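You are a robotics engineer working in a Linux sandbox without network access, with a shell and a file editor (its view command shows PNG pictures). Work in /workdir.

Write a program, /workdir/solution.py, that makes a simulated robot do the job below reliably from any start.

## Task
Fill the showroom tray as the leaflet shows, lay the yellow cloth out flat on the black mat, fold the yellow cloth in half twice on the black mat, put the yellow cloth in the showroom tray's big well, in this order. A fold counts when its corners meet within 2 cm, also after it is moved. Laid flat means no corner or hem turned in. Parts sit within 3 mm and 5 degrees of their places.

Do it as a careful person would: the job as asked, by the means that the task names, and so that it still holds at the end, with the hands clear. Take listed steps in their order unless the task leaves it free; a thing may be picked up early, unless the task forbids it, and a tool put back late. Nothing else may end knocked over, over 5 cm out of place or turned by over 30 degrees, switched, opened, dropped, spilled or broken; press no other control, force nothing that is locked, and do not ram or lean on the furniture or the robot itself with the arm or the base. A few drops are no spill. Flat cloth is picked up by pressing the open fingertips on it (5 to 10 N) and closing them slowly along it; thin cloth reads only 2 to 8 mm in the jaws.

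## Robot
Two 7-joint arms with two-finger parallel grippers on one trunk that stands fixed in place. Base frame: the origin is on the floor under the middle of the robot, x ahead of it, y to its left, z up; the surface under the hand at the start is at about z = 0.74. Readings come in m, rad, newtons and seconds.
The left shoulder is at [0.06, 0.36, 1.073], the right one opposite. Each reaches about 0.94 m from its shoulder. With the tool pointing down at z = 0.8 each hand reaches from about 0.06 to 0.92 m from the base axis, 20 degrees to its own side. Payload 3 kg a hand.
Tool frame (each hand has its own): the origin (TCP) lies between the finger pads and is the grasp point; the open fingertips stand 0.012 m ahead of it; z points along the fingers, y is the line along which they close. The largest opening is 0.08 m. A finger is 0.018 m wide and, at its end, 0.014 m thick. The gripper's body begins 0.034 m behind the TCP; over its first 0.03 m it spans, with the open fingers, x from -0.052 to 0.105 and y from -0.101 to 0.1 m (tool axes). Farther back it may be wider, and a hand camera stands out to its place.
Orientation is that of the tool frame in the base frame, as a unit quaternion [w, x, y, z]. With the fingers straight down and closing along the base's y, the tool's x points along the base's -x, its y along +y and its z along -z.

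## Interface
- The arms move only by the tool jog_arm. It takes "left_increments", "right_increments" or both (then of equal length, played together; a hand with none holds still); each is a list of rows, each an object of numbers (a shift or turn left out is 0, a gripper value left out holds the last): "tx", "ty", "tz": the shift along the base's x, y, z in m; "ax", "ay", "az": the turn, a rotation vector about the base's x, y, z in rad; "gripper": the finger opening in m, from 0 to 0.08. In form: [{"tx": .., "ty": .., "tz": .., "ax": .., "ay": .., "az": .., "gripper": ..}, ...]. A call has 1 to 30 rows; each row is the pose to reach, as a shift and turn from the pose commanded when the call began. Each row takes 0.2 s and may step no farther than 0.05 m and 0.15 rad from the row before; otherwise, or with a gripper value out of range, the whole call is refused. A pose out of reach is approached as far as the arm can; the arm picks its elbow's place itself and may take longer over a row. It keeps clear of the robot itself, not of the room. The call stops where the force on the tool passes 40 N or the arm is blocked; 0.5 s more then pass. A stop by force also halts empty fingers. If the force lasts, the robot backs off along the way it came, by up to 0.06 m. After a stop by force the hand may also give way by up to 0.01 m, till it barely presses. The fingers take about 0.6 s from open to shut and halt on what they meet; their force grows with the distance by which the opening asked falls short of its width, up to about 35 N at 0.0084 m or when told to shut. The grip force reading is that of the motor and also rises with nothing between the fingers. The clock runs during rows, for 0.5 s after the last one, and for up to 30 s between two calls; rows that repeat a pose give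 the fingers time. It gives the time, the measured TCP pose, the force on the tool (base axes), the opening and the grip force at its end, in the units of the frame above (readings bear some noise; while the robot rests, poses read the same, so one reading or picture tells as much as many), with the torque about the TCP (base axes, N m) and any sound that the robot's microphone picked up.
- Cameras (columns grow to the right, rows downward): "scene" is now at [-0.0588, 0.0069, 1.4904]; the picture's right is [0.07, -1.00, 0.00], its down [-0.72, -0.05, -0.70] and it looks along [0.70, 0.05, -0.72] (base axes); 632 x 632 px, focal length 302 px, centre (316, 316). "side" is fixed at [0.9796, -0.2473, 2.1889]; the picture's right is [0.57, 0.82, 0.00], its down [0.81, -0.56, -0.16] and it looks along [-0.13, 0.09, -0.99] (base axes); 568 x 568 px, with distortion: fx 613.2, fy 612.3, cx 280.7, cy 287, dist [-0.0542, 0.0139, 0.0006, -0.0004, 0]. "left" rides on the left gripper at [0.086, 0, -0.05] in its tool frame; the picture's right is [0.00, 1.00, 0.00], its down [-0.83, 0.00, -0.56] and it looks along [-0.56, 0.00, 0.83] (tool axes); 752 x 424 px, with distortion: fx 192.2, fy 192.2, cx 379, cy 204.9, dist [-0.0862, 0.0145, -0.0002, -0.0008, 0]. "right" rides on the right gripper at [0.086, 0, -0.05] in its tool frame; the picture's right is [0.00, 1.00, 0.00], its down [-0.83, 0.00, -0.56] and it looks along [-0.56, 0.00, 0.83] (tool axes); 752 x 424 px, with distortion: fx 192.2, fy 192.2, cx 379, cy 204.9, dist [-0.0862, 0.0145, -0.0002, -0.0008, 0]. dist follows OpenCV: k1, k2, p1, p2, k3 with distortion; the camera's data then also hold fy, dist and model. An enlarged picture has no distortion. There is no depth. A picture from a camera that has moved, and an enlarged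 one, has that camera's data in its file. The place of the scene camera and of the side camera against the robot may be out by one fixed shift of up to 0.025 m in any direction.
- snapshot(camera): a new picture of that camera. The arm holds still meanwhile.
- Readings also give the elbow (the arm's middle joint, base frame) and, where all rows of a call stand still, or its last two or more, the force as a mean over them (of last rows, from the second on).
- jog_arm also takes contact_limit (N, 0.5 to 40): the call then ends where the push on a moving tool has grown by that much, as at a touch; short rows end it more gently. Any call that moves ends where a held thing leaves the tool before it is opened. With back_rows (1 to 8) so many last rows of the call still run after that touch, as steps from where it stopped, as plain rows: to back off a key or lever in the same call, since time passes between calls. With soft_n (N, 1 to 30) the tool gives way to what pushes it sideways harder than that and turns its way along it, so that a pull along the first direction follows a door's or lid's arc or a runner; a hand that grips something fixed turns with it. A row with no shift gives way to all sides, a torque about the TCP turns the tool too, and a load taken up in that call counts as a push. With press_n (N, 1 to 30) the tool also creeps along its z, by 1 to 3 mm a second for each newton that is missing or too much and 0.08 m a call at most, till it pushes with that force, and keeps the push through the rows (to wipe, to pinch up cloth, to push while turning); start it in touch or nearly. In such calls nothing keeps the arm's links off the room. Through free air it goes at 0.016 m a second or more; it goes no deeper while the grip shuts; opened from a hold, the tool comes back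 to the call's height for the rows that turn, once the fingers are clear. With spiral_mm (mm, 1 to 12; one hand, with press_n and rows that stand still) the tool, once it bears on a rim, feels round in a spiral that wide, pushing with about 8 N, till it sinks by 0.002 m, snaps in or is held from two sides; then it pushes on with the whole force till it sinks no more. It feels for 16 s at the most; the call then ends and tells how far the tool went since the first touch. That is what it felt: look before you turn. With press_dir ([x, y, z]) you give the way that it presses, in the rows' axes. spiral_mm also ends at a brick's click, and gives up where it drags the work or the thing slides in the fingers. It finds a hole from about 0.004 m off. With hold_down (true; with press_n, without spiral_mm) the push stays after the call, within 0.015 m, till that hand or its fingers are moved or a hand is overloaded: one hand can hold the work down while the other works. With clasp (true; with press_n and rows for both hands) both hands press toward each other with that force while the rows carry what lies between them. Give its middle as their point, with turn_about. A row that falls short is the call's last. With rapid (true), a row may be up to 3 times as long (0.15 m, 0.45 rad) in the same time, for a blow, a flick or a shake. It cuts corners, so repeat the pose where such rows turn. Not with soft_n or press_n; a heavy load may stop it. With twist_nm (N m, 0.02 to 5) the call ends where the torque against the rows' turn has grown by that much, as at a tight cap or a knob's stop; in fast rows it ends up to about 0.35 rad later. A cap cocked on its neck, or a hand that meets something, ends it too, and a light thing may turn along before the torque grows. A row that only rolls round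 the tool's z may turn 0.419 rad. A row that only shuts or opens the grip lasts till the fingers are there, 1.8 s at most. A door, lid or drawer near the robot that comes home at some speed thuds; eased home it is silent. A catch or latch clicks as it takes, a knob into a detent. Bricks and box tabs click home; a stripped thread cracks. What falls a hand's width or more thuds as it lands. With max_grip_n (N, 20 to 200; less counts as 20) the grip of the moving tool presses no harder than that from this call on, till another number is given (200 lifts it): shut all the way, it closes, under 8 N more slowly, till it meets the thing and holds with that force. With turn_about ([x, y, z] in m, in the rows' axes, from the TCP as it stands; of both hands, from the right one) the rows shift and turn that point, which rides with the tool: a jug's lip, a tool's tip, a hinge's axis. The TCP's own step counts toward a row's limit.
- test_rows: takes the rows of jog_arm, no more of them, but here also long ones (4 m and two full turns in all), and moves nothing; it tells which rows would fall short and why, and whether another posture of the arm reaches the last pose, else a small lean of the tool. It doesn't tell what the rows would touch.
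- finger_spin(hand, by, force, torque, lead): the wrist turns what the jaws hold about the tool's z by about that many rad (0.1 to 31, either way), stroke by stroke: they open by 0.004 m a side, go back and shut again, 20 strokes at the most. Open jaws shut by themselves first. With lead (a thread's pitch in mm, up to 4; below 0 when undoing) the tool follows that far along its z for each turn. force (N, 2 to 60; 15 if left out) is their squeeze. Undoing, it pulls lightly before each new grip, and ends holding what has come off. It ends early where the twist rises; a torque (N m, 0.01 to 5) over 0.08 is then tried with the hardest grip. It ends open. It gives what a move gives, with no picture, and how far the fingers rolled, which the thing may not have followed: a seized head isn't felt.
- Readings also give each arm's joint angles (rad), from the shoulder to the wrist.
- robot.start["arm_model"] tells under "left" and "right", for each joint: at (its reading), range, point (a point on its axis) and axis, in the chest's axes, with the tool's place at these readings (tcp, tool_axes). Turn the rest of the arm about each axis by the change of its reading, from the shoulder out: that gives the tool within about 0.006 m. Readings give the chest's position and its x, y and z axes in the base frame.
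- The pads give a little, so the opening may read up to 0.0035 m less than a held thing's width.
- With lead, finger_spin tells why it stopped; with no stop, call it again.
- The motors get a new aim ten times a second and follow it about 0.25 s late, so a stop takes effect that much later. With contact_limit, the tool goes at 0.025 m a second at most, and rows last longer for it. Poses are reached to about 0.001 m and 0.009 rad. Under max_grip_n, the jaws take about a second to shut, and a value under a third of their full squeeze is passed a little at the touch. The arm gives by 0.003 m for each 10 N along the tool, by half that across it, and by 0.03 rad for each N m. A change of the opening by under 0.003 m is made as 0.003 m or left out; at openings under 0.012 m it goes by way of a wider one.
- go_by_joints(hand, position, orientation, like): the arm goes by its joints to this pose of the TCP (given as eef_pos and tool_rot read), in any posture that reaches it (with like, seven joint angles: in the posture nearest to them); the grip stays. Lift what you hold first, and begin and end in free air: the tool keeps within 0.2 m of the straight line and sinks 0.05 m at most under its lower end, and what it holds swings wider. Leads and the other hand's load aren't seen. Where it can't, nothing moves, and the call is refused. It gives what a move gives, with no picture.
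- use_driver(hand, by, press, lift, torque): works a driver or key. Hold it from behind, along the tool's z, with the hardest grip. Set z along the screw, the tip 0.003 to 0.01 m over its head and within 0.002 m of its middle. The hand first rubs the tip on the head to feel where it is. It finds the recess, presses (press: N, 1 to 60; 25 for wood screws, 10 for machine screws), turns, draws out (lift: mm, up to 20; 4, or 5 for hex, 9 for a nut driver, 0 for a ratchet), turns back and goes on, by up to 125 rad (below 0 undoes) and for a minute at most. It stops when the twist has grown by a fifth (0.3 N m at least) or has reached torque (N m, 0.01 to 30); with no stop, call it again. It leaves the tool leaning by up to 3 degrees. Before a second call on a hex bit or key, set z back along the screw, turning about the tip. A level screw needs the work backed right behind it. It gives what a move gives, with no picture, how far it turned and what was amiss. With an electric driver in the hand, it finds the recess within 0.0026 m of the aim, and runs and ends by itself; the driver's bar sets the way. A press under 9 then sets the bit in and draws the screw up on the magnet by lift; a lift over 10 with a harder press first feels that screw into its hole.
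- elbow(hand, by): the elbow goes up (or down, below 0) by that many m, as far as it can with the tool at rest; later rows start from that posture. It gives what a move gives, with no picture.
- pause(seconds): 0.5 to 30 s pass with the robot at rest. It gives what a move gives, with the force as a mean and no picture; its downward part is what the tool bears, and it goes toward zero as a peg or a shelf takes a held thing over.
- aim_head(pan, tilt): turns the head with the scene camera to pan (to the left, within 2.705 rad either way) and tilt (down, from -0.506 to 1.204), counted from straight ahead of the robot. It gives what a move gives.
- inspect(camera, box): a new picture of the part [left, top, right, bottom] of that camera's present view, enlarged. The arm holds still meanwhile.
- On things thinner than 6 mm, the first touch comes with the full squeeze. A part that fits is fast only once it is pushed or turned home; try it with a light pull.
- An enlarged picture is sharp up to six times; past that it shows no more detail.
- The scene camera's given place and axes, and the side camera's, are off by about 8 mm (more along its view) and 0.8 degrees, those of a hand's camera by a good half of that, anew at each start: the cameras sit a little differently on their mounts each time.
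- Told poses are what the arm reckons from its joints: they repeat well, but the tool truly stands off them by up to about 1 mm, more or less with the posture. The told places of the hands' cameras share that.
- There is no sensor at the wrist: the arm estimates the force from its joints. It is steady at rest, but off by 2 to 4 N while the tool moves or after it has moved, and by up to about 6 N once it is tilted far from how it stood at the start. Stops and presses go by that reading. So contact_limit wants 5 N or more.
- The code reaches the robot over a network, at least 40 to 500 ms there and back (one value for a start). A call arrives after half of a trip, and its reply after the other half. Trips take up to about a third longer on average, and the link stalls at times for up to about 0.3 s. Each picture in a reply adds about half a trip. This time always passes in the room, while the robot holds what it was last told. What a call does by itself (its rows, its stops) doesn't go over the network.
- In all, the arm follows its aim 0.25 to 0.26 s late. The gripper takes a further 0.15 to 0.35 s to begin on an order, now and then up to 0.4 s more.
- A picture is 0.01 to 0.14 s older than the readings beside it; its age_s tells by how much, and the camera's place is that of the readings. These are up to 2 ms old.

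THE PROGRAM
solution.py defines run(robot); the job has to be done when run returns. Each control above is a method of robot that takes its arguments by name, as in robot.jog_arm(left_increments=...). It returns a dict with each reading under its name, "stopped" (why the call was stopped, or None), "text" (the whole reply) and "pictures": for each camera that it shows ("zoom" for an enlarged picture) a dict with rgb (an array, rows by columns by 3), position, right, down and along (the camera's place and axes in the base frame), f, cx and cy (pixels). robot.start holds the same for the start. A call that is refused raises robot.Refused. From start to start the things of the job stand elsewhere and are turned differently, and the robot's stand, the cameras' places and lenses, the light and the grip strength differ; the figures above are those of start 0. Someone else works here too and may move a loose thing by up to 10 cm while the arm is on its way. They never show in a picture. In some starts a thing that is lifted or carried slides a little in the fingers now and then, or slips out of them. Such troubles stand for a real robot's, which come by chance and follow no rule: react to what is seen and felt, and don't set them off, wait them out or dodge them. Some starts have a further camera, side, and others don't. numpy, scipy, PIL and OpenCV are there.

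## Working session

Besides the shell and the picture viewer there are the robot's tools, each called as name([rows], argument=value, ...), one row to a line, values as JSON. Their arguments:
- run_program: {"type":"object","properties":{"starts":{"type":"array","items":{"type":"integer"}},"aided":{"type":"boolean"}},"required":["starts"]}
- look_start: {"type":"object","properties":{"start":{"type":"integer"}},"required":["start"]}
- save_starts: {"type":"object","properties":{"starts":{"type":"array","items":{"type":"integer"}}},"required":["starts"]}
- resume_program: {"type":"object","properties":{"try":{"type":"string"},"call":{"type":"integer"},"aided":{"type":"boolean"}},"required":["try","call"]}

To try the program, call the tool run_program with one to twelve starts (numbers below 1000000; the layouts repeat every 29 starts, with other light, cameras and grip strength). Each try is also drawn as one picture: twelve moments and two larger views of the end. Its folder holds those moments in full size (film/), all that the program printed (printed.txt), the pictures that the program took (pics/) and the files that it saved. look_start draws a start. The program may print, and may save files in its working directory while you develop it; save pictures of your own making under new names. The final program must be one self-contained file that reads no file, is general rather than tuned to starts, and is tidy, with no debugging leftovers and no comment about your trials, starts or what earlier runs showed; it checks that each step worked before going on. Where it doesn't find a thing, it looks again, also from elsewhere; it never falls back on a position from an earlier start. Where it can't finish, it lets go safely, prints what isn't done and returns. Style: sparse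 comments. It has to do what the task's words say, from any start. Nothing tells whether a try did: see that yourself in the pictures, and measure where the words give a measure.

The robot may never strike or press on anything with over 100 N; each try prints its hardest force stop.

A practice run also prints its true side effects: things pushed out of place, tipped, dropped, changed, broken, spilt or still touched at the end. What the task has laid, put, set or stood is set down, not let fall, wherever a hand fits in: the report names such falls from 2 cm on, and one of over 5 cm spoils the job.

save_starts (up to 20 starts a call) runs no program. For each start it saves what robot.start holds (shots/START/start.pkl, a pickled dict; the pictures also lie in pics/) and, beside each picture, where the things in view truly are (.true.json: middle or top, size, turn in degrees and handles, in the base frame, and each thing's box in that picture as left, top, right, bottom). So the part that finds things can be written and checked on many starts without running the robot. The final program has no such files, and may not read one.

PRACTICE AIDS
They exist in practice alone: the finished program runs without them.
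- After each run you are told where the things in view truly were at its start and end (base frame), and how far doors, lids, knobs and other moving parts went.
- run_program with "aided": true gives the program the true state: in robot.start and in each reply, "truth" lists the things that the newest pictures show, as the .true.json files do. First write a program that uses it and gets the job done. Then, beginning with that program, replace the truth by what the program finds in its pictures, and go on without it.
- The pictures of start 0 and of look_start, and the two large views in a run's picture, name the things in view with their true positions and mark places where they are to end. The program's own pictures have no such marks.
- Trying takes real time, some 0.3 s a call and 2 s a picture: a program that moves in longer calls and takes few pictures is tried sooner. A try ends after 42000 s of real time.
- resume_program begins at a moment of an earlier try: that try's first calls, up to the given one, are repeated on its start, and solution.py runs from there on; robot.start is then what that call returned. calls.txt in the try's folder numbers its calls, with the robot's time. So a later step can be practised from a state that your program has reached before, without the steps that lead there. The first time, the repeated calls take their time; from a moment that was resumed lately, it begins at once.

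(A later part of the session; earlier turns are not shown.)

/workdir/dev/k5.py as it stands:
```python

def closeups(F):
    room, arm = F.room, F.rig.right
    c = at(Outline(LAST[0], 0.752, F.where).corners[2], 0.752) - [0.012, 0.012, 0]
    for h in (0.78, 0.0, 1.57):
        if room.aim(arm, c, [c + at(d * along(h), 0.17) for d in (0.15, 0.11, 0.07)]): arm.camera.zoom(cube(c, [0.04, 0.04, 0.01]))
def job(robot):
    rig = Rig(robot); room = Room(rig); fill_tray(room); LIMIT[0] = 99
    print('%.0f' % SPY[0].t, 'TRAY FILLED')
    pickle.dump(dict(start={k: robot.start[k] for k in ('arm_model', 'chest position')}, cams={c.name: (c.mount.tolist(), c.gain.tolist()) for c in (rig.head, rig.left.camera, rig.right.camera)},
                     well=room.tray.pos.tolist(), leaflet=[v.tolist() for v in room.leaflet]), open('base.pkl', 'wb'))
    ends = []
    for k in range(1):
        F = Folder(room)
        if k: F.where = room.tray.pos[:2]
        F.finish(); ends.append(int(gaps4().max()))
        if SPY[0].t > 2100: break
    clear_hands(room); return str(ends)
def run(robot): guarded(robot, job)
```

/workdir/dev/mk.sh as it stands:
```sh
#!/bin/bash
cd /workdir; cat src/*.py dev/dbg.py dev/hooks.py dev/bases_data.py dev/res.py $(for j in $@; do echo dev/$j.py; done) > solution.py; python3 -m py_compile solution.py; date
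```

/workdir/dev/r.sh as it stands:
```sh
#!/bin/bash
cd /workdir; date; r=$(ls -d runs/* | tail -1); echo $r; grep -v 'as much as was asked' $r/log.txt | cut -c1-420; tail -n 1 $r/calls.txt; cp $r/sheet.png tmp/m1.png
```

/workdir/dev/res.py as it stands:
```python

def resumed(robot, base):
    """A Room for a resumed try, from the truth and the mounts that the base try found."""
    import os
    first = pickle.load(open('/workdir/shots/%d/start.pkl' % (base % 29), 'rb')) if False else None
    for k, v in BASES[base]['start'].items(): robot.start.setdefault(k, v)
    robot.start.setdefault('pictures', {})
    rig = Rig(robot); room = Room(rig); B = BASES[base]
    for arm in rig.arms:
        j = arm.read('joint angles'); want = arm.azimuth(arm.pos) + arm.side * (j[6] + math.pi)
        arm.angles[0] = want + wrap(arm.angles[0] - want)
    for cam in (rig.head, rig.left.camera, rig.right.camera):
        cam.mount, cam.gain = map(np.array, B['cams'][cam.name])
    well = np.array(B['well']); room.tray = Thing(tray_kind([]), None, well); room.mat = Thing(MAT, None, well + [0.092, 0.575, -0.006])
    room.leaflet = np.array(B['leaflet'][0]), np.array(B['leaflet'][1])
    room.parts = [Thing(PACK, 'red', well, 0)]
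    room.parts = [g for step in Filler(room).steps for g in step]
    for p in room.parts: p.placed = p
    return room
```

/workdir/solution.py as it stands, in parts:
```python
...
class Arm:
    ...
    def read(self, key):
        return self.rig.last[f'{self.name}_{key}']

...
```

```bash
cd /workdir && dev/r.sh
```

```text
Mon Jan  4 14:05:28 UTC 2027
runs/118_start193
1134 LOOK f0 104% at [697 176] sides [258 276 257 269] diag [381 368] dent 0 bulge 14 short 9 flaws [19, 28, 10, 32] | open 0.97 gaps [261 254 256 249 377 342] top 0.754 [[813, 326, 745], [831, 66, 743], [580, 29, 743], [568, 284, 754]]
1134  > uncurl
1134  > move [-0.06 -0.  ]
1164 LOOK f0 104% at [638 175] sides [257 275 254 267] diag [379 366] dent 1 bulge 15 short 10 flaws [21, 31, 12, 32] | open 0.97 gaps [259 256 257 251 378 344] top 0.752 [[753, 324, 745], [771, 66, 743], [518, 28, 741], [505, 284, 752]]
1192 LOOK f0 105% at [643 170] sides [271 262 254 268] diag [380 365] dent 0 bulge 19 short 10 flaws [21, 41, 11, 34] | open 0.99 gaps [261 256 259 249 380 343] top 0.753 [[757, 322, 745], [777, 62, 743], [524, 22, 741], [512, 280, 753]]
1192  > move [0.06 0.  ]
1210 LOOK f0 105% at [703 169] sides [253 277 255 271] diag [381 366] dent 0 bulge 20 short 9 flaws [20, 41, 10, 32] | open 0.97 gaps [259 255 256 250 378 341] top 0.754 [[820, 320, 745], [839, 62, 743], [587, 22, 743], [574, 277, 754]]
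1210  > uncurl
1247 LOOK f0 106% at [703 171] sides [256 275 262 271] diag [382 370] dent 0 bulge 17 short 6 flaws [16, 36, 11, 30] | open 0.98 gaps [259 255 263 260 378 354] top 0.755 [[820, 320, 745], [839, 62, 743], [587, 22, 743], [563, 284, 755]]
1247  > spread
1247   pair 2.06 [0.5939 0.2639] [0.6179 0.0504] -1.0 [ 0. -0.]
    pinched 0.0019 0.0019 | 6:2.2/1.9 6:8.2/0.1 6:3.2/0.4 6:5.9/0.2 6:4.0/0.2 6:4.7/0.1 8:9.3/0.2,5.0/0.4 8:8.8/0.2,7.8/0.3
1275   taut 0.208 0.224 0.79
1304 LOOK f0 87% at [711  36] sides [212 265 237 263] diag [347 346] dent 3 bulge 15 short 45 flaws [] | open 0.81 gaps [261 158 255 203 322 305] top 0.767
1304  > spread
1304   pair 2.12 [0.6252 0.1393] [ 0.6452 -0.0749] -1.0 [ 0. -0.]
    pinched 0.0019 0.0019 | 8:8.1/0.2,4.5/-1.5 8:8.5/0.2,7.4/-1.6
1330   taut 0.212 0.22 0.79
1357 LOOK f0 79% at [603 149] sides [191 272 215 266] diag [329 344] dent 3 bulge 9 short 65 flaws [] | open 0.75 gaps [256 213 270 215 350 327] top 0.749
1357  > move [0.13 0.  ]
1378 LOOK f0 104% at [697 145] sides [261 272 256 271] diag [363 387] dent 1 bulge 18 short 9 flaws [31, 9, 38, 11] | open 0.97 gaps [255 257 256 247 384 332] top 0.751 [[566, 284, 743], [573, 29, 748], [829, 4, 747], [812, 259, 743]]
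1378  > uncurl
1403 LOOK f0 105% at [696 144] sides [268 275 254 270] diag [367 388] dent 1 bulge 20 short 7 flaws [26, 10, 35, 11] | open 0.98 gaps [263 265 258 247 386 343] top 0.753 [[566, 284, 743], [565, 21, 753], [829, 2, 747], [812, 259, 743]]
1403  > uncurl
1436 LOOK f0 106% at [704 152] sides [268 276 257 269] diag [368 388] dent 0 bulge 21 short 8 flaws [25, 10, 44, 12] | open 0.99 gaps [264 264 255 252 386 345] top 0.753 [[571, 291, 743], [572, 27, 753], [835, 9, 747], [822, 264, 743]]
1436  > spread
1436   pair 3.09 [0.6054 0.267 ] [0.6034 0.0492] -1.0 [ 0. -0.]
    pinched 0.0022 0.0022 | 5:3.0/0.6 6:3.5/0.1 6:5.3/0.1 5:1.9/1.0 5:5.2/0.1 7:3.0/0.8,7.3/0.3 7:6.7/0.3,7.0/0.3
1467   taut 0.217 0.224 0.8
1493 LOOK f0 89% at [707  24] sides [231 274 220 271] diag [359 347] dent 5 bulge 18 short 41 flaws [] | open 0.84 gaps [263 201 256 182 341 303] top 0.763
1493  > spread
1493   pair 2.24 [0.7879 0.1384] [ 0.7929 -0.0856] 1.0 [-0.  0.]
   [1515.4] stopped in row 7 (right hand): the held thing left the tool; the commanded pose is now the measured one
    pinched 0.0015 0.0015 | 7:4.1/0.7,3.9/-1.2 7:7.7/0.5,7.6/-1.4
1524   taut 0.219 0.264 0.96
1550 LOOK f0 104% at [685  28] sides [267 269 261 270] diag [387 368] dent 1 bulge 15 short 8 flaws [13, 17, 9, 37] | open 0.99 gaps [265 272 257 254 387 353] top 0.751 [[819, 167, 746], [824, -98, 742], [552, -113, 741], [566, 143, 751]]
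1550  > uncurl
1587 LOOK f0 105% at [684  31] sides [266 271 267 271] diag [386 374] dent 0 bulge 9 short 5 flaws [12, 16, 9, 24] | open 0.98 gaps [266 272 268 267 387 372] top 0.753 [[817, 169, 746], [822, -97, 742], [550, -111, 741], [550, 157, 753]]
1587  > move [0.02  0.135]
1615 LOOK f0 105% at [702 168] sides [264 272 267 272] diag [386 374] dent 1 bulge 8 short 5 flaws [11, 20, 9, 24] | open 0.96 gaps [266 269 265 265 385 369] top 0.753 [[836, 307, 745], [839, 41, 743], [570, 29, 743], [571, 294, 753]]
Traceback (most recent call last):
  File "solution.py", line 2477, in guarded
    end = job(robot)
  File "solution.py", line 2567, in job
    F.finish()
    ~~~~~~~~^^
  File "solution.py", line 2322, in finish
    cloth = self.look()
  File "solution.py", line 2032, in look
    note('look', cloth, self)
    ~~~~^^^^^^^^^^^^^^^^^^^^^
  File "solution.py", line 2537, in note
    if len(STUCK) >= LIMIT[0]: raise Trouble('limit')
                               ^^^^^^^^^^^^^^^^^^^^^^
<run_path>.Trouble: limit
728 1615.2 s inspect
```

View /workdir/tmp/m1.png

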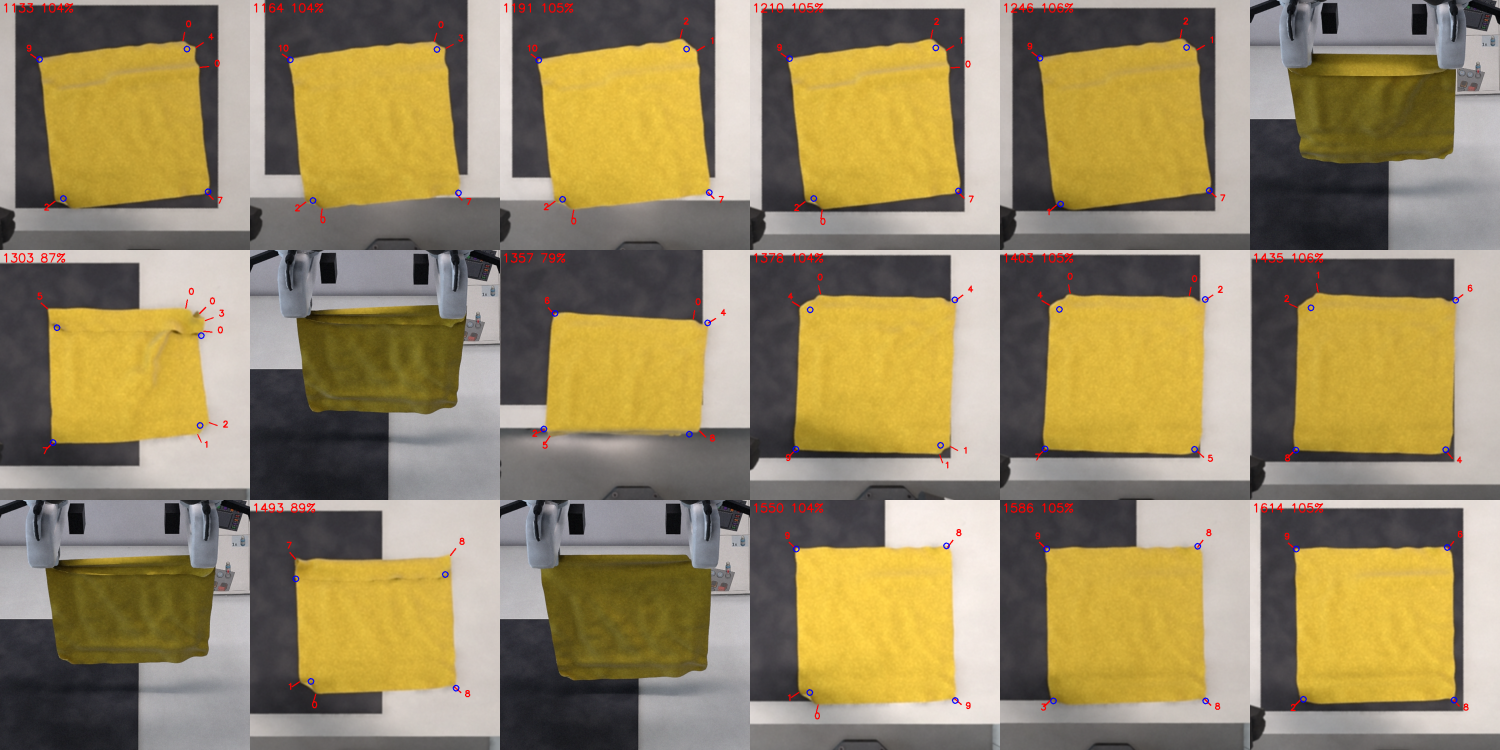

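```bash
cd /workdir && grep -n "note(" src/*.py | grep -v "^src/e_cloth" | head -60; cat dev/dbg.py | head -60; nproc
```

```text
src/a_core.py:173:        self.rig.note(reply)
src/a_core.py:189:        self.note(robot.start)
src/a_core.py:194:    def note(self, reply):
src/a_core.py:204:        return self.note(self.robot.jog_arm(**{f'{a.name}_increments': r for a, r in rows.items()}, **options))
src/a_core.py:207:        self.note(self.robot.pause(seconds=seconds))
src/a_core.py:213:                self.note(self.robot.elbow(hand=arm.name, by=0.25))
src/c_room.py:216:        note('tray', seen, old)
src/d_tray.py:342:            note('no way', bool(way))
src/d_tray.py:350:            note('gone', *gone, part.support)
src/d_tray.py:355:            note('moved', part.pos - before.pos)
src/d_tray.py:362:            note('bad grip', arm.width)
src/d_tray.py:380:                note('drag', part, pose, shift)
src/d_tray.py:407:        note('in hand', part, seen, arm)
src/d_tray.py:424:            note('lowered', part, arm.pos - pose[:3], feeler * 1000)
src/d_tray.py:457:                note('carry failed', part, arm.width, self.rig.last['stopped'])
src/d_tray.py:466:                note('move', rescue)
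src/d_tray.py:476:        note('set down', part, place, mismatch(part, place))
src/d_tray.py:495:            note('check', seen, part.placed)
src/d_tray.py:527:                note('move', move)


# ---- practice helpers
import pickle
np.set_printoptions(precision=4, suppress=True, linewidth=170)
def truth(reply, name):
    return [t for t in reply.get('truth', []) if name in t['name']]
def say(tag, arm):
    print(tag, arm.rig.last['time_s'], arm.pos, np.round(arm.angles, 2), 'F', arm.read('ft_force'), 'w', arm.width, arm.rig.last['stopped'])
class Spy:
    """Keeps the newest truth."""
    def __init__(s, robot):
        s._r = robot; s.cloth = None; s.things = []; s.t = 0
        s._see(robot.start)
    def _see(s, r):
        if isinstance(r, dict) and r.get('time_s'): s.t = r['time_s']
        if isinstance(r, dict) and r.get('truth') and r.get('pictures'):
            s.things = r['truth']
            c = truth(r, 'cloth')
            if c: s.cloth = c[0]
    def __getattr__(s, k):
        v = getattr(s._r, k)
        if k in ('start', 'Refused'): return v
        def f(**kw):
            r = v(**kw); s._see(r)
            if k in ('jog_arm', 'go_by_joints', 'elbow'):
                ex = [l for l in r['text'].split('\n') if not l.startswith(('left_', 'right_', 'time_s', 'chest', 'head pan', 'left joints allow', 'right joints allow', 'stops so far', 'hardest press'))]
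                if ex: print('   [%s]' % r['time_s'], ' | '.join(ex)[:300])
            return r
        return f
    def own(s): return np.array(s.cloth['own_corners'])
    def tell(s, tag): print(tag, s.cloth['own_corners'], s.cloth['lies_open'], s.cloth['top_z'])
def pack_view(v, things=None):
    d = {k: x for k, x in vars(v).items() if k not in ('camera', 'tints', 'rgb', 'hidden')}
    d['png'] = cv2.imencode('.png', v.rgb)[1]; d['name'] = v.camera.name; d['mount'] = v.camera.mount.copy(); d['gain'] = v.camera.gain.copy(); d['things'] = things
    return d
2
```

```bash
cd /workdir && cat > dev/final.py <<'E'
"""Build the final solution.py from src, without the practice notes."""
import glob, re, py_compile
text = ''.join(open(f).read() for f in sorted(glob.glob('/workdir/src/*.py')))
lines = [l for l in text.split('\n') if not re.match(r"\s*note\('", l)]
open('/workdir/solution.py', 'w').write('\n'.join(lines))
py_compile.compile('/workdir/solution.py', doraise=True)
print(len(lines), 'lines')
E
python3 dev/final.py; python3 -m pyflakes solution.py 2>&1 | head; sed -i 's/LIMIT\[0\] = 99/LIMIT[0] = 45/' dev/k5.py; dev/mk.sh m_cloth k5; rm -rf dev/src_119; cp -r src dev/src_119
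```

```text
2370 lines
python3.13: No module named pyflakes
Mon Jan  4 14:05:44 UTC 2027
```

run_program(starts=[194,195,196,197,198,199,200,201], aided=true)

```text
start 194: the program ran to its end; ended at 1215 s after 614 calls; force stops 0; side effects: none; picture: runs/119_start194/film.png
truly, at the start (base frame, m): small cleaner bottle middle [0.598, 0.01, 0.78], turned -155.0 degrees; round watch charger middle [0.768, 0.085, 0.746], turned -138.0 degrees; green watch head middle [0.703, -0.141, 0.745], turned -83.0 degrees; green strap pack middle [0.654, 0.029, 0.772], turned -132.0 degrees; round watch charger middle [0.858, -0.157, 0.746], turned -86.0 degrees; purple watch head middle [0.834, -0.031, 0.745], turned 91.0 degrees; purple strap pack middle [0.711, 0.017, 0.772], turned -56.0 degrees; round watch charger middle [0.768, -0.138, 0.746], turned -101.0 degrees; orange watch head middle [0.544, -0.14, 0.745], turned 128.0 degrees; orange strap pack middle [0.638, -0.068, 0.772], turned -26.0 degrees; round watch charger middle [0.718, -0.067, 0.746], turned 160.0 degrees; red watch head middle [0.635, -0.155, 0.745], turned -91.0 degrees; red strap pack middle [0.551, -0.065, 0.772], turned 56.0 degrees; yellow cloth middle [0.68, 0.281, 0.759], its own corners [[0.649, 0.38, 0.743], [0.652, 0.3, 0.745], [0.694, 0.147, 0.743], [0.603, 0.269, 0.747]], 27% lying open; black mat top [0.73, 0.29, 0.742], turned -90.0 degrees; showroom tray's big well top [0.638, -0.285, 0.748], turned -90.0 degrees
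truly, at the end (base frame, m): small cleaner bottle middle [0.848, -0.426, 0.788], turned -155.0 degrees; round watch charger middle [0.848, -0.375, 0.754], turned 146.0 degrees; green watch head middle [0.77, -0.232, 0.753], turned -90.0 degrees; green strap pack middle [0.574, -0.42, 0.78], turned -90.0 degrees; round watch charger middle [0.848, -0.326, 0.754], turned -100.0 degrees; purple watch head middle [0.769, -0.294, 0.753], turned -90.0 degrees; purple strap pack middle [0.617, -0.42, 0.78], turned -90.0 degrees; round watch charger middle [0.847, -0.224, 0.754], turned -101.0 degrees; orange watch head middle [0.77, -0.355, 0.753], turned -90.0 degrees; orange strap pack middle [0.662, -0.42, 0.78], turned -90.0 degrees; round watch charger middle [0.847, -0.275, 0.754], turned -19.0 degrees; red watch head middle [0.77, -0.418, 0.753], turned -90.0 degrees; red strap pack middle [0.705, -0.42, 0.78], turned 90.0 degrees; yellow cloth middle [0.632, -0.295, 0.755], its own corners [[0.698, -0.235, 0.749], [0.687, -0.237, 0.759], [0.689, -0.238, 0.761], [0.701, -0.244, 0.749]], 25% lying open; black mat top [0.73, 0.29, 0.742], turned -90.0 degrees; showroom tray's big well top [0.638, -0.285, 0.748], turned -90.0 degrees
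[19]

start 195: the program ran to its end; ended at 1109 s after 631 calls; force stops 0; side effects: none; picture: runs/119_start195/film.png
truly, at the start (base frame, m): small cleaner bottle middle [0.742, -0.017, 0.78], turned 33.0 degrees; round watch charger middle [0.571, -0.168, 0.746], turned -113.0 degrees; green watch head middle [0.761, -0.086, 0.745], turned -78.0 degrees; green strap pack middle [0.816, -0.079, 0.772], turned -71.0 degrees; round watch charger middle [0.767, 0.041, 0.746], turned -17.0 degrees; purple watch head middle [0.664, -0.057, 0.745], turned 109.0 degrees; purple strap pack middle [0.62, 0.008, 0.772], turned -17.0 degrees; round watch charger middle [0.636, -0.16, 0.746], turned -120.0 degrees; orange watch head middle [0.827, -0.192, 0.745], turned -23.0 degrees; orange strap pack middle [0.907, -0.106, 0.772], turned 129.0 degrees; round watch charger middle [0.865, -0.001, 0.746], turned -57.0 degrees; red watch head middle [0.598, -0.077, 0.745], turned 132.0 degrees; red strap pack middle [0.542, 0.002, 0.772], turned -85.0 degrees; yellow cloth middle [0.678, 0.229, 0.76], its own corners [[0.709, 0.329, 0.743], [0.675, 0.242, 0.743], [0.61, 0.116, 0.743], [0.606, 0.24, 0.743]], 23% lying open; black mat top [0.73, 0.24, 0.742], turned -90.0 degrees; showroom tray's big well top [0.638, -0.335, 0.748], turned -90.0 degrees
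truly, at the end (base frame, m): small cleaner bottle middle [0.807, -0.441, 0.788], turned 36.0 degrees; round watch charger middle [0.84, -0.295, 0.754], turned -112.0 degrees; green watch head middle [0.774, -0.236, 0.753], turned -103.0 degrees; green strap pack middle [0.541, -0.376, 0.78], turned 77.0 degrees; round watch charger middle [0.829, -0.344, 0.754], turned -75.0 degrees; purple watch head middle [0.76, -0.296, 0.753], turned -103.0 degrees; purple strap pack middle [0.584, -0.385, 0.78], turned -103.0 degrees; round watch charger middle [0.852, -0.247, 0.754], turned -104.0 degrees; orange watch head middle [0.746, -0.357, 0.753], turned -102.0 degrees; orange strap pack middle [0.627, -0.395, 0.78], turned -103.0 degrees; round watch charger middle [0.818, -0.393, 0.754], turned -133.0 degrees; red watch head middle [0.733, -0.416, 0.753], turned -103.0 degrees; red strap pack middle [0.669, -0.404, 0.78], turned -103.0 degrees; yellow cloth middle [0.634, -0.264, 0.754], its own corners [[0.71, -0.221, 0.751], [0.714, -0.228, 0.749], [0.708, -0.216, 0.751], [0.702, -0.218, 0.751]], 25% lying open; black mat top [0.73, 0.24, 0.742], turned -90.0 degrees; showroom tray's big well top [0.633, -0.258, 0.748], turned -103.0 degrees
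[16]

start 196: the program ran to its end; ended at 1031 s after 513 calls; force stops 0; side effects: none; picture: runs/119_start196/film.png
truly, at the start (base frame, m): small cleaner bottle middle [0.666, 0.041, 0.78], turned -139.0 degrees; round watch charger middle [0.658, -0.027, 0.746], turned -67.0 degrees; green watch head middle [0.725, -0.191, 0.745], turned -82.0 degrees; green strap pack middle [0.531, 0.086, 0.773], turned 43.0 degrees; round watch charger middle [0.655, -0.112, 0.746], turned 177.0 degrees; purple watch head middle [0.84, -0.003, 0.745], turned -85.0 degrees; purple strap pack middle [0.74, -0.036, 0.772], turned 12.0 degrees; round watch charger middle [0.771, 0.038, 0.746], turned 48.0 degrees; orange watch head middle [0.607, -0.168, 0.745], turned 177.0 degrees; orange strap pack middle [0.562, -0.091, 0.772], turned 5.0 degrees; round watch charger middle [0.803, -0.153, 0.746], turned 164.0 degrees; red watch head middle [0.79, -0.093, 0.745], turned 156.0 degrees; red strap pack middle [0.548, -0.003, 0.772], turned 29.0 degrees; yellow cloth middle [0.697, 0.241, 0.76], its own corners [[0.687, 0.341, 0.743], [0.678, 0.256, 0.745], [0.68, 0.109, 0.743], [0.628, 0.239, 0.744]], 26% lying open; black mat top [0.73, 0.24, 0.742], turned -90.0 degrees; showroom tray's big well top [0.638, -0.335, 0.748], turned -90.0 degrees
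truly, at the end (base frame, m): small cleaner bottle middle [0.847, -0.475, 0.788], turned -138.0 degrees; round watch charger middle [0.848, -0.425, 0.754], turned 71.0 degrees; green watch head middle [0.77, -0.281, 0.753], turned -91.0 degrees; green strap pack middle [0.574, -0.47, 0.78], turned 90.0 degrees; round watch charger middle [0.848, -0.326, 0.754], turned 147.0 degrees; purple watch head middle [0.77, -0.343, 0.753], turned -90.0 degrees; purple strap pack middle [0.617, -0.47, 0.78], turned 90.0 degrees; round watch charger middle [0.847, -0.375, 0.754], turned 3.0 degrees; orange watch head middle [0.77, -0.406, 0.753], turned -90.0 degrees; orange strap pack middle [0.662, -0.47, 0.78], turned 90.0 degrees; round watch charger middle [0.848, -0.275, 0.754], turned 164.0 degrees; red watch head middle [0.77, -0.469, 0.753], turned -90.0 degrees; red strap pack middle [0.706, -0.47, 0.78], turned 90.0 degrees; yellow cloth middle [0.643, -0.342, 0.754], its own corners [[0.696, -0.26, 0.751], [0.699, -0.27, 0.749], [0.701, -0.279, 0.753], [0.698, -0.282, 0.752]], 25% lying open; black mat top [0.73, 0.24, 0.742], turned -90.0 degrees; showroom tray's big well top [0.638, -0.335, 0.748], turned -90.0 degrees
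[22]

start 197: the program ran to its end; ended at 1187 s after 540 calls; force stops 0; side effects: none; picture: runs/119_start197/film.png
truly, at the start (base frame, m): small cleaner bottle middle [0.686, 0.108, 0.78], turned -72.0 degrees; round watch charger middle [0.819, 0.111, 0.746], turned -140.0 degrees; green watch head middle [0.72, -0.054, 0.745], turned -83.0 degrees; green strap pack middle [0.791, -0.029, 0.772], turned -110.0 degrees; round watch charger middle [0.589, -0.007, 0.746], turned -142.0 degrees; purple watch head middle [0.548, 0.068, 0.745], turned 46.0 degrees; purple strap pack middle [0.792, -0.101, 0.772], turned 18.0 degrees; round watch charger middle [0.548, 0.131, 0.746], turned -107.0 degrees; orange watch head middle [0.571, -0.089, 0.745], turned -85.0 degrees; orange strap pack middle [0.619, 0.083, 0.772], turned -1.0 degrees; round watch charger middle [0.748, 0.125, 0.746], turned 36.0 degrees; red watch head middle [0.648, -0.025, 0.745], turned 5.0 degrees; red strap pack middle [0.722, 0.029, 0.772], turned 134.0 degrees; yellow cloth middle [0.789, 0.355, 0.759], its own corners [[0.801, 0.447, 0.743], [0.78, 0.359, 0.743], [0.737, 0.233, 0.743], [0.715, 0.386, 0.748]], 29% lying open; black mat top [0.73, 0.34, 0.742], turned -90.0 degrees; showroom tray's big well top [0.638, -0.235, 0.748], turned -90.0 degrees
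truly, at the end (base frame, m): small cleaner bottle middle [0.847, -0.375, 0.788], turned -71.0 degrees; round watch charger middle [0.848, -0.275, 0.754], turned 175.0 degrees; green watch head middle [0.77, -0.182, 0.753], turned -90.0 degrees; green strap pack middle [0.574, -0.37, 0.78], turned -90.0 degrees; round watch charger middle [0.849, -0.225, 0.754], turned 158.0 degrees; purple watch head middle [0.77, -0.244, 0.753], turned -90.0 degrees; purple strap pack middle [0.618, -0.371, 0.78], turned 90.0 degrees; round watch charger middle [0.849, -0.174, 0.754], turned -62.0 degrees; orange watch head middle [0.77, -0.306, 0.753], turned -90.0 degrees; orange strap pack middle [0.662, -0.37, 0.78], turned -90.0 degrees; round watch charger middle [0.848, -0.326, 0.756], turned -142.0 degrees; red watch head middle [0.77, -0.368, 0.753], turned -90.0 degrees; red strap pack middle [0.706, -0.37, 0.78], turned 90.0 degrees; yellow cloth middle [0.641, -0.24, 0.754], its own corners [[0.704, -0.17, 0.749], [0.691, -0.17, 0.753], [0.695, -0.17, 0.755], [0.703, -0.178, 0.749]], 26% lying open; black mat top [0.73, 0.34, 0.742], turned -90.0 degrees; showroom tray's big well top [0.638, -0.235, 0.748], turned -90.0 degrees
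[15]

start 198: the program ran to its end; ended at 892 s after 482 calls; force stops 0; side effects: none; picture: runs/119_start198/film.png
truly, at the start (base frame, m): small cleaner bottle middle [0.65, -0.111, 0.78], turned 95.0 degrees; round watch charger middle [0.565, -0.222, 0.746], turned -15.0 degrees; green watch head middle [0.702, -0.288, 0.745], turned -81.0 degrees; green strap pack middle [0.747, -0.106, 0.772], turned -67.0 degrees; round watch charger middle [0.633, -0.275, 0.746], turned 111.0 degrees; purple watch head middle [0.849, -0.292, 0.745], turned -18.0 degrees; purple strap pack middle [0.891, -0.178, 0.772], turned -47.0 degrees; round watch charger middle [0.663, -0.19, 0.746], turned -28.0 degrees; orange watch head middle [0.56, -0.282, 0.745], turned -69.0 degrees; orange strap pack middle [0.767, -0.277, 0.772], turned 92.0 degrees; round watch charger middle [0.827, -0.146, 0.746], turned 34.0 degrees; red watch head middle [0.597, -0.058, 0.747], turned 113.0 degrees; red strap pack middle [0.593, -0.115, 0.772], turned 167.0 degrees; yellow cloth middle [0.781, 0.123, 0.76], its own corners [[0.769, 0.218, 0.743], [0.765, 0.137, 0.743], [0.765, 0.001, 0.743], [0.709, 0.136, 0.746]], 28% lying open; black mat top [0.73, 0.14, 0.742], turned -90.0 degrees; showroom tray's big well top [0.638, -0.435, 0.748], turned -90.0 degrees
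truly, at the end (base frame, m): small cleaner bottle middle [0.848, -0.574, 0.788], turned 94.0 degrees; round watch charger middle [0.849, -0.425, 0.754], turned 30.0 degrees; green watch head middle [0.77, -0.382, 0.753], turned -90.0 degrees; green strap pack middle [0.574, -0.571, 0.78], turned -90.0 degrees; round watch charger middle [0.848, -0.375, 0.754], turned 103.0 degrees; purple watch head middle [0.771, -0.443, 0.753], turned -90.0 degrees; purple strap pack middle [0.618, -0.569, 0.78], turned -90.0 degrees; round watch charger middle [0.847, -0.475, 0.754], turned -28.0 degrees; orange watch head middle [0.769, -0.506, 0.753], turned -90.0 degrees; orange strap pack middle [0.662, -0.57, 0.78], turned 89.0 degrees; round watch charger middle [0.848, -0.524, 0.754], turned 19.0 degrees; red watch head middle [0.77, -0.568, 0.753], turned -90.0 degrees; red strap pack middle [0.707, -0.57, 0.78], turned 90.0 degrees; yellow cloth middle [0.637, -0.436, 0.754], its own corners [[0.708, -0.382, 0.753], [0.711, -0.385, 0.749], [0.71, -0.384, 0.756], [0.683, -0.381, 0.751]], 25% lying open; black mat top [0.73, 0.14, 0.742], turned -90.0 degrees; showroom tray's big well top [0.638, -0.435, 0.748], turned -90.0 degrees
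[28]

start 199: the program ran to its end; ended at 1754 s after 832 calls; force stops 0; side effects: none; picture: runs/119_start199/film.png
truly, at the start (base frame, m): small cleaner bottle middle [0.7, -0.139, 0.78], turned -57.0 degrees; round watch charger middle [0.719, -0.221, 0.746], turned -172.0 degrees; green watch head middle [0.711, -0.277, 0.745], turned -95.0 degrees; green strap pack middle [0.725, -0.078, 0.772], turned 103.0 degrees; round watch charger middle [0.537, -0.004, 0.748], turned 60.0 degrees; purple watch head middle [0.797, -0.142, 0.745], turned 11.0 degrees; purple strap pack middle [0.798, -0.236, 0.772], turned -89.0 degrees; round watch charger middle [0.656, -0.08, 0.746], turned -99.0 degrees; orange watch head middle [0.641, -0.168, 0.745], turned 11.0 degrees; orange strap pack middle [0.593, -0.121, 0.772], turned -97.0 degrees; round watch charger middle [0.864, -0.276, 0.746], turned -86.0 degrees; red watch head middle [0.534, -0.091, 0.745], turned 121.0 degrees; red strap pack middle [0.627, -0.306, 0.772], turned 40.0 degrees; yellow cloth middle [0.773, 0.19, 0.761], its own corners [[0.734, 0.28, 0.743], [0.747, 0.196, 0.743], [0.785, 0.069, 0.743], [0.702, 0.177, 0.755]], 26% lying open; black mat top [0.73, 0.14, 0.742], turned -90.0 degrees; showroom tray's big well top [0.638, -0.435, 0.748], turned -90.0 degrees
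truly, at the end (base frame, m): small cleaner bottle middle [0.847, -0.575, 0.788], turned -58.0 degrees; round watch charger middle [0.848, -0.475, 0.754], turned -37.0 degrees; green watch head middle [0.77, -0.382, 0.753], turned -90.0 degrees; green strap pack middle [0.574, -0.57, 0.78], turned -90.0 degrees; round watch charger middle [0.849, -0.376, 0.754], turned 60.0 degrees; purple watch head middle [0.771, -0.444, 0.753], turned -90.0 degrees; purple strap pack middle [0.618, -0.57, 0.78], turned -90.0 degrees; round watch charger middle [0.848, -0.526, 0.754], turned -144.0 degrees; orange watch head middle [0.77, -0.506, 0.753], turned -90.0 degrees; orange strap pack middle [0.662, -0.571, 0.78], turned -90.0 degrees; round watch charger middle [0.848, -0.425, 0.754], turned -131.0 degrees; red watch head middle [0.77, -0.569, 0.753], turned -90.0 degrees; red strap pack middle [0.706, -0.571, 0.78], turned 90.0 degrees; yellow cloth middle [0.643, -0.446, 0.757], its own corners [[0.691, -0.371, 0.749], [0.691, -0.378, 0.752], [0.698, -0.378, 0.757], [0.696, -0.381, 0.751]], 24% lying open; black mat top [0.73, 0.14, 0.742], turned -90.0 degrees; showroom tray's big well top [0.638, -0.435, 0.748], turned -90.0 degrees
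[13]

start 200: the program ran to its end; ended at 1098 s after 539 calls; force stops 0; side effects: none; picture: runs/119_start200/film.png
truly, at the start (base frame, m): small cleaner bottle middle [0.701, -0.055, 0.78], turned -106.0 degrees; round watch charger middle [0.576, -0.064, 0.746], turned -27.0 degrees; green watch head middle [0.777, -0.202, 0.745], turned -88.0 degrees; green strap pack middle [0.755, -0.131, 0.772], turned -57.0 degrees; round watch charger middle [0.569, 0.005, 0.746], turned 102.0 degrees; purple watch head middle [0.867, -0.16, 0.745], turned -2.0 degrees; purple strap pack middle [0.899, -0.082, 0.772], turned 169.0 degrees; round watch charger middle [0.708, 0.016, 0.746], turned -165.0 degrees; orange watch head middle [0.562, -0.191, 0.745], turned -78.0 degrees; orange strap pack middle [0.636, -0.083, 0.772], turned 155.0 degrees; round watch charger middle [0.757, -0.045, 0.746], turned -7.0 degrees; red watch head middle [0.684, -0.18, 0.745], turned -173.0 degrees; red strap pack middle [0.649, 0.01, 0.772], turned -20.0 degrees; yellow cloth middle [0.659, 0.226, 0.76], its own corners [[0.687, 0.312, 0.743], [0.657, 0.231, 0.743], [0.578, 0.117, 0.743], [0.585, 0.206, 0.771]], 22% lying open; black mat top [0.73, 0.24, 0.742], turned -90.0 degrees; showroom tray's big well top [0.638, -0.335, 0.748], turned -90.0 degrees
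truly, at the end (base frame, m): small cleaner bottle middle [0.848, -0.475, 0.788], turned -107.0 degrees; round watch charger middle [0.848, -0.325, 0.754], turned -57.0 degrees; green watch head middle [0.77, -0.282, 0.753], turned -90.0 degrees; green strap pack middle [0.574, -0.47, 0.78], turned -90.0 degrees; round watch charger middle [0.848, -0.275, 0.754], turned 102.0 degrees; purple watch head middle [0.771, -0.344, 0.753], turned -90.0 degrees; purple strap pack middle [0.618, -0.47, 0.78], turned 90.0 degrees; round watch charger middle [0.848, -0.375, 0.754], turned -165.0 degrees; orange watch head middle [0.769, -0.406, 0.753], turned -90.0 degrees; orange strap pack middle [0.662, -0.47, 0.78], turned 90.0 degrees; round watch charger middle [0.848, -0.426, 0.754], turned -8.0 degrees; red watch head middle [0.77, -0.468, 0.753], turned -90.0 degrees; red strap pack middle [0.706, -0.47, 0.78], turned -90.0 degrees; yellow cloth middle [0.651, -0.346, 0.755], its own corners [[0.695, -0.271, 0.749], [0.697, -0.273, 0.749], [0.699, -0.269, 0.757], [0.697, -0.275, 0.757]], 24% lying open; black mat top [0.73, 0.24, 0.742], turned -90.0 degrees; showroom tray's big well top [0.638, -0.335, 0.748], turned -90.0 degrees
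[9]

start 201: the program ran to its end; ended at 1485 s after 741 calls; force stops 0; side effects: none; picture: runs/119_start201/film.png
truly, at the start (base frame, m): small cleaner bottle middle [0.622, -0.062, 0.78], turned -131.0 degrees; round watch charger middle [0.571, -0.149, 0.746], turned -74.0 degrees; green watch head middle [0.717, -0.229, 0.745], turned -80.0 degrees; green strap pack middle [0.635, -0.139, 0.772], turned -131.0 degrees; round watch charger middle [0.556, -0.245, 0.746], turned 37.0 degrees; purple watch head middle [0.776, -0.231, 0.745], turned -90.0 degrees; purple strap pack middle [0.701, -0.113, 0.772], turned 24.0 degrees; round watch charger middle [0.545, -0.06, 0.746], turned -168.0 degrees; orange watch head middle [0.74, -0.039, 0.745], turned -77.0 degrees; orange strap pack middle [0.834, -0.064, 0.772], turned -169.0 degrees; round watch charger middle [0.845, -0.24, 0.746], turned -46.0 degrees; red watch head middle [0.759, -0.12, 0.745], turned 16.0 degrees; red strap pack middle [0.855, -0.145, 0.772], turned -58.0 degrees; yellow cloth middle [0.756, 0.193, 0.759], its own corners [[0.755, 0.293, 0.743], [0.739, 0.207, 0.744], [0.722, 0.073, 0.743], [0.679, 0.226, 0.748]], 29% lying open; black mat top [0.73, 0.19, 0.742], turned -90.0 degrees; showroom tray's big well top [0.638, -0.385, 0.748], turned -90.0 degrees
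truly, at the end (base frame, m): small cleaner bottle middle [0.848, -0.525, 0.788], turned -129.0 degrees; round watch charger middle [0.848, -0.475, 0.754], turned -124.0 degrees; green watch head middle [0.77, -0.332, 0.753], turned -90.0 degrees; green strap pack middle [0.574, -0.52, 0.78], turned -90.0 degrees; round watch charger middle [0.847, -0.375, 0.754], turned 37.0 degrees; purple watch head middle [0.77, -0.394, 0.753], turned -90.0 degrees; purple strap pack middle [0.618, -0.521, 0.78], turned -90.0 degrees; round watch charger middle [0.848, -0.325, 0.754], turned -168.0 degrees; orange watch head middle [0.77, -0.456, 0.753], turned -90.0 degrees; orange strap pack middle [0.662, -0.521, 0.78], turned 90.0 degrees; round watch charger middle [0.848, -0.425, 0.754], turned -106.0 degrees; red watch head middle [0.77, -0.518, 0.753], turned -90.0 degrees; red strap pack middle [0.706, -0.52, 0.78], turned -90.0 degrees; yellow cloth middle [0.642, -0.393, 0.756], its own corners [[0.697, -0.318, 0.751], [0.697, -0.326, 0.749], [0.694, -0.321, 0.752], [0.694, -0.323, 0.752]], 25% lying open; black mat top [0.73, 0.19, 0.742], turned -90.0 degrees; showroom tray's big well top [0.638, -0.385, 0.748], turned -90.0 degrees
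[8]
```

```bash
cd /workdir; for s in 196 198; do echo == $s; sed -n '/TRAY FILLED/,$p' runs/119_start$s/log.txt | grep -v 'as much as was asked' | grep -v pinched | cut -c1-330; done
```

```text
== 196
486 TRAY FILLED
495 LOOK f0 30% at [694 229] sides [105 204  89 195] diag [177 259] dent 27 bulge 25 short 99 flaws [] | open 0.26 gaps [ 85 147 140 118 232  53] top 0.805
495  > spread
495   pair 6.81 [0.6758 0.337 ] [0.6944 0.1245] 1.0 [-0. -0.]
526   taut 0.271 0.124 0.29
560 LOOK f0 36% at [742  35] sides [ 42 319 177 236] diag [316 261] dent 12 bulge 9 short 113 flaws [] | open 0.33 gaps [158 236 161 172 299  77] top 0.773
560  > spread
560   pair 6.62 [0.6783 0.0779] [ 0.7824 -0.1153] -1.0 [-0.  0.]
583   taut 0.232 0.212 0.52
607 LOOK f0 66% at [700  42] sides [190 262 249 175] diag [276 328] dent 11 bulge 20 short 75 flaws [] | open 0.6 gaps [215 248  93 187 277 182] top 0.765
607  > spread
607   pair 2.32 [0.7617 0.1398] [ 0.7749 -0.0716] 1.0 [-0. -0.]
633   taut 0.214 0.208 0.58
657 LOOK f0 66% at [711  37] sides [157 272 232 221] diag [292 327] dent 33 bulge 11 short 87 flaws [] | open 0.61 gaps [216 247 120 195 293 243] top 0.774
657  > spread
657   pair 2.02 [0.6147 0.1032] [ 0.6825 -0.0536] -1.0 [0. 0.]
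   [674.4] stopped in row 7 (left hand): the held thing left the tool; the commanded pose is now the measured one
682   taut 0.154 0.22 0.64
707 LOOK f0 76% at [694  15] sides [201 249 230 253] diag [333 328] dent 12 bulge 11 short 56 flaws [] | open 0.71 gaps [200 228 149 242 291 292] top 0.769
707  > spread
707   pair 2.85 [0.6168 0.112 ] [ 0.6325 -0.0849] -1.0 [0. 0.]
730   taut 0.196 0.22 0.72
755 LOOK f0 73% at [600 197] sides [174 267 210 265] diag [326 330] dent 3 bulge 9 short 78 flaws [] | open 0.7 gaps [219 268 188 266 322 346] top 0.751
755  > move [0.136 0.   ]
776 LOOK f0 102% at [696 198] sides [263 269 275 269] diag [386 375] dent 3 bulge 8 short 6 flaws [13, 18, 9, 8] | open 0.96 gaps [269 269 266 265 383 373] top 0.753 [[843, 315, 750], [575, 341, 746], [546, 74, 741], [811, 52, 744]]
776  > move [0.012 0.019]
794 LOOK f0 103% at [712 217] sides [262 275 274 272] diag [389 377] dent 3 bulge 7 short 7 flaws [11, 16, 12, 9] | open 0.96 gaps [267 271 262 269 382 374] top 0.753 [[857, 337, 749], [591, 362, 746], [564, 92, 743], [825, 70, 744]]
794  > fold_once
    corner [476.  86.] expected [476.  86.] [[481, 90, 726], [480, 83, 734], [671, -114, 741], [668, -108, 741]]
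872  > fold_again [-0.062 -0.036] [ 0.707 -0.707]
    corner [628. 255.] expected [630. 256.] [[677, 118, 888], [681, 111, 885], [584, 124, 752], [587, 127, 751]]
    corner [578. 129.] expected [586. 128.] [[677, 118, 888], [681, 111, 885], [584, 124, 752], [587, 127, 751]]
887   turn -0.3628939652641113 [-0.0624 -0.0359]
918 LOOK f2 28% at [668 166] sides [140 141 125 140] diag [187 200] dent 0 bulge 13 short 129 flaws [] | open 0.25 gaps [16  8  4 19 20  6] top 0.783 [[576, 142, 747], [585, 130, 751], [583, 123, 747], [586, 126, 747]]
927 MEET 17 true 20
927  > shove
960 LOOK f2 26% at [569 185] sides [138 140 123 134] diag [188 190] dent 3 bulge 9 short 3 flaws [] | open 0.24 gaps [13 14  3 22 24 13] top 0.78 [[476, 169, 737], [478, 158, 743], [487, 148, 739], [488, 151, 740]]
960  > stow [0.485 0.148]
960   stow [0.5035 0.1608] [-0.8535  0.0756  0.    ]
1022 LOOK f2 27% at [ 641 -342] sides [139 145 135 118] diag [188 192] dent 2 bulge 10 short 135 flaws [] | open 0.25 gaps [11 10  4 22 20 12] top 0.774 [[696, -260, 751], [699, -270, 749], [701, -279, 753], [698, -282, 752]]
1027 MEET 21 true 22
== 198
526 TRAY FILLED
532 LOOK f0 32% at [783 107] sides [ 55 234  33 236] diag [225 252] dent 2 bulge 49 short 26 flaws [] | open 0.28 gaps [ 81 136 146 102 217  56] top 0.803
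532  > spread
532   pair 7.03 [0.7526 0.2124] [0.7993 0.011 ] 1.0 [-0. -0.]
   [550.4] stopped in row 6 (left hand): the held thing left the tool; the commanded pose is now the measured one
563   taut 0.256 0.172 0.5
586 LOOK f0 58% at [754  24] sides [ 75 308 237 260] diag [347 279] dent 15 bulge 17 short 90 flaws [] | open 0.53 gaps [208 264 182 181 342 108] top 0.774
586  > spread
586   pair 3.66 [0.6675 0.0624] [ 0.7768 -0.1137] -1.0 [-0.  0.]
611   taut 0.211 0.228 0.78
634 LOOK f0 73% at [600 114] sides [188 269 195 267] diag [339 319] dent 5 bulge 9 short 77 flaws [] | open 0.7 gaps [208 267 199 264 342 326] top 0.753
634  > move [0.136 0.   ]
655 LOOK f0 102% at [698 114] sides [265 268 274 271] diag [389 372] dent 5 bulge 7 short 6 flaws [9, 22, 13, 10] | open 0.95 gaps [266 268 266 265 383 370] top 0.752 [[830, 250, 752], [564, 246, 746], [560, -22, 743], [826, -15, 743]]
655  > fold_once
    corner [482.  84.] expected [482.  84.] [[487, 81, 729], [483, 79, 737], [679, -115, 741], [687, -81, 740]]
741  > fold_again [-0.057 -0.036] [ 0.707 -0.707]
    corner [623. 198.] expected [628. 196.] [[677, 52, 882], [679, 51, 880], [578, 70, 746], [591, 97, 759]]
    corner [576.  71.] expected [584.  68.] [[677, 53, 882], [678, 51, 880], [578, 70, 746], [591, 97, 759]]
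756   turn -0.3470261996416214 [-0.0574 -0.0357]
787 LOOK f2 28% at [664 112] sides [136 138 121 142] diag [185 195] dent 1 bulge 10 short 2 flaws [] | open 0.25 gaps [ 9 11 26 23  4 24] top 0.783 [[581, 72, 746], [586, 70, 753], [578, 70, 745], [587, 94, 751]]
795 MEET 18 true 26
795  > shove
822 LOOK f2 26% at [568 132] sides [121 143 117 144] diag [184 188] dent 1 bulge 10 short 129 flaws [] | open 0.24 gaps [ 7 11 27 24  5 25] top 0.778 [[485, 97, 739], [485, 95, 746], [484, 95, 735], [491, 119, 745]]
822  > stow [0.482 0.097]
822   stow [0.5036 0.1097] [-0.8513  0.0576  0.    ]
885 LOOK f2 26% at [ 636 -441] sides [133 138 142 120] diag [186 191] dent 1 bulge 12 short 134 flaws [] | open 0.25 gaps [ 6  7 28 25  4 28] top 0.772 [[708, -382, 753], [711, -385, 749], [710, -384, 756], [683, -381, 751]]
889 MEET 6 true 28
```

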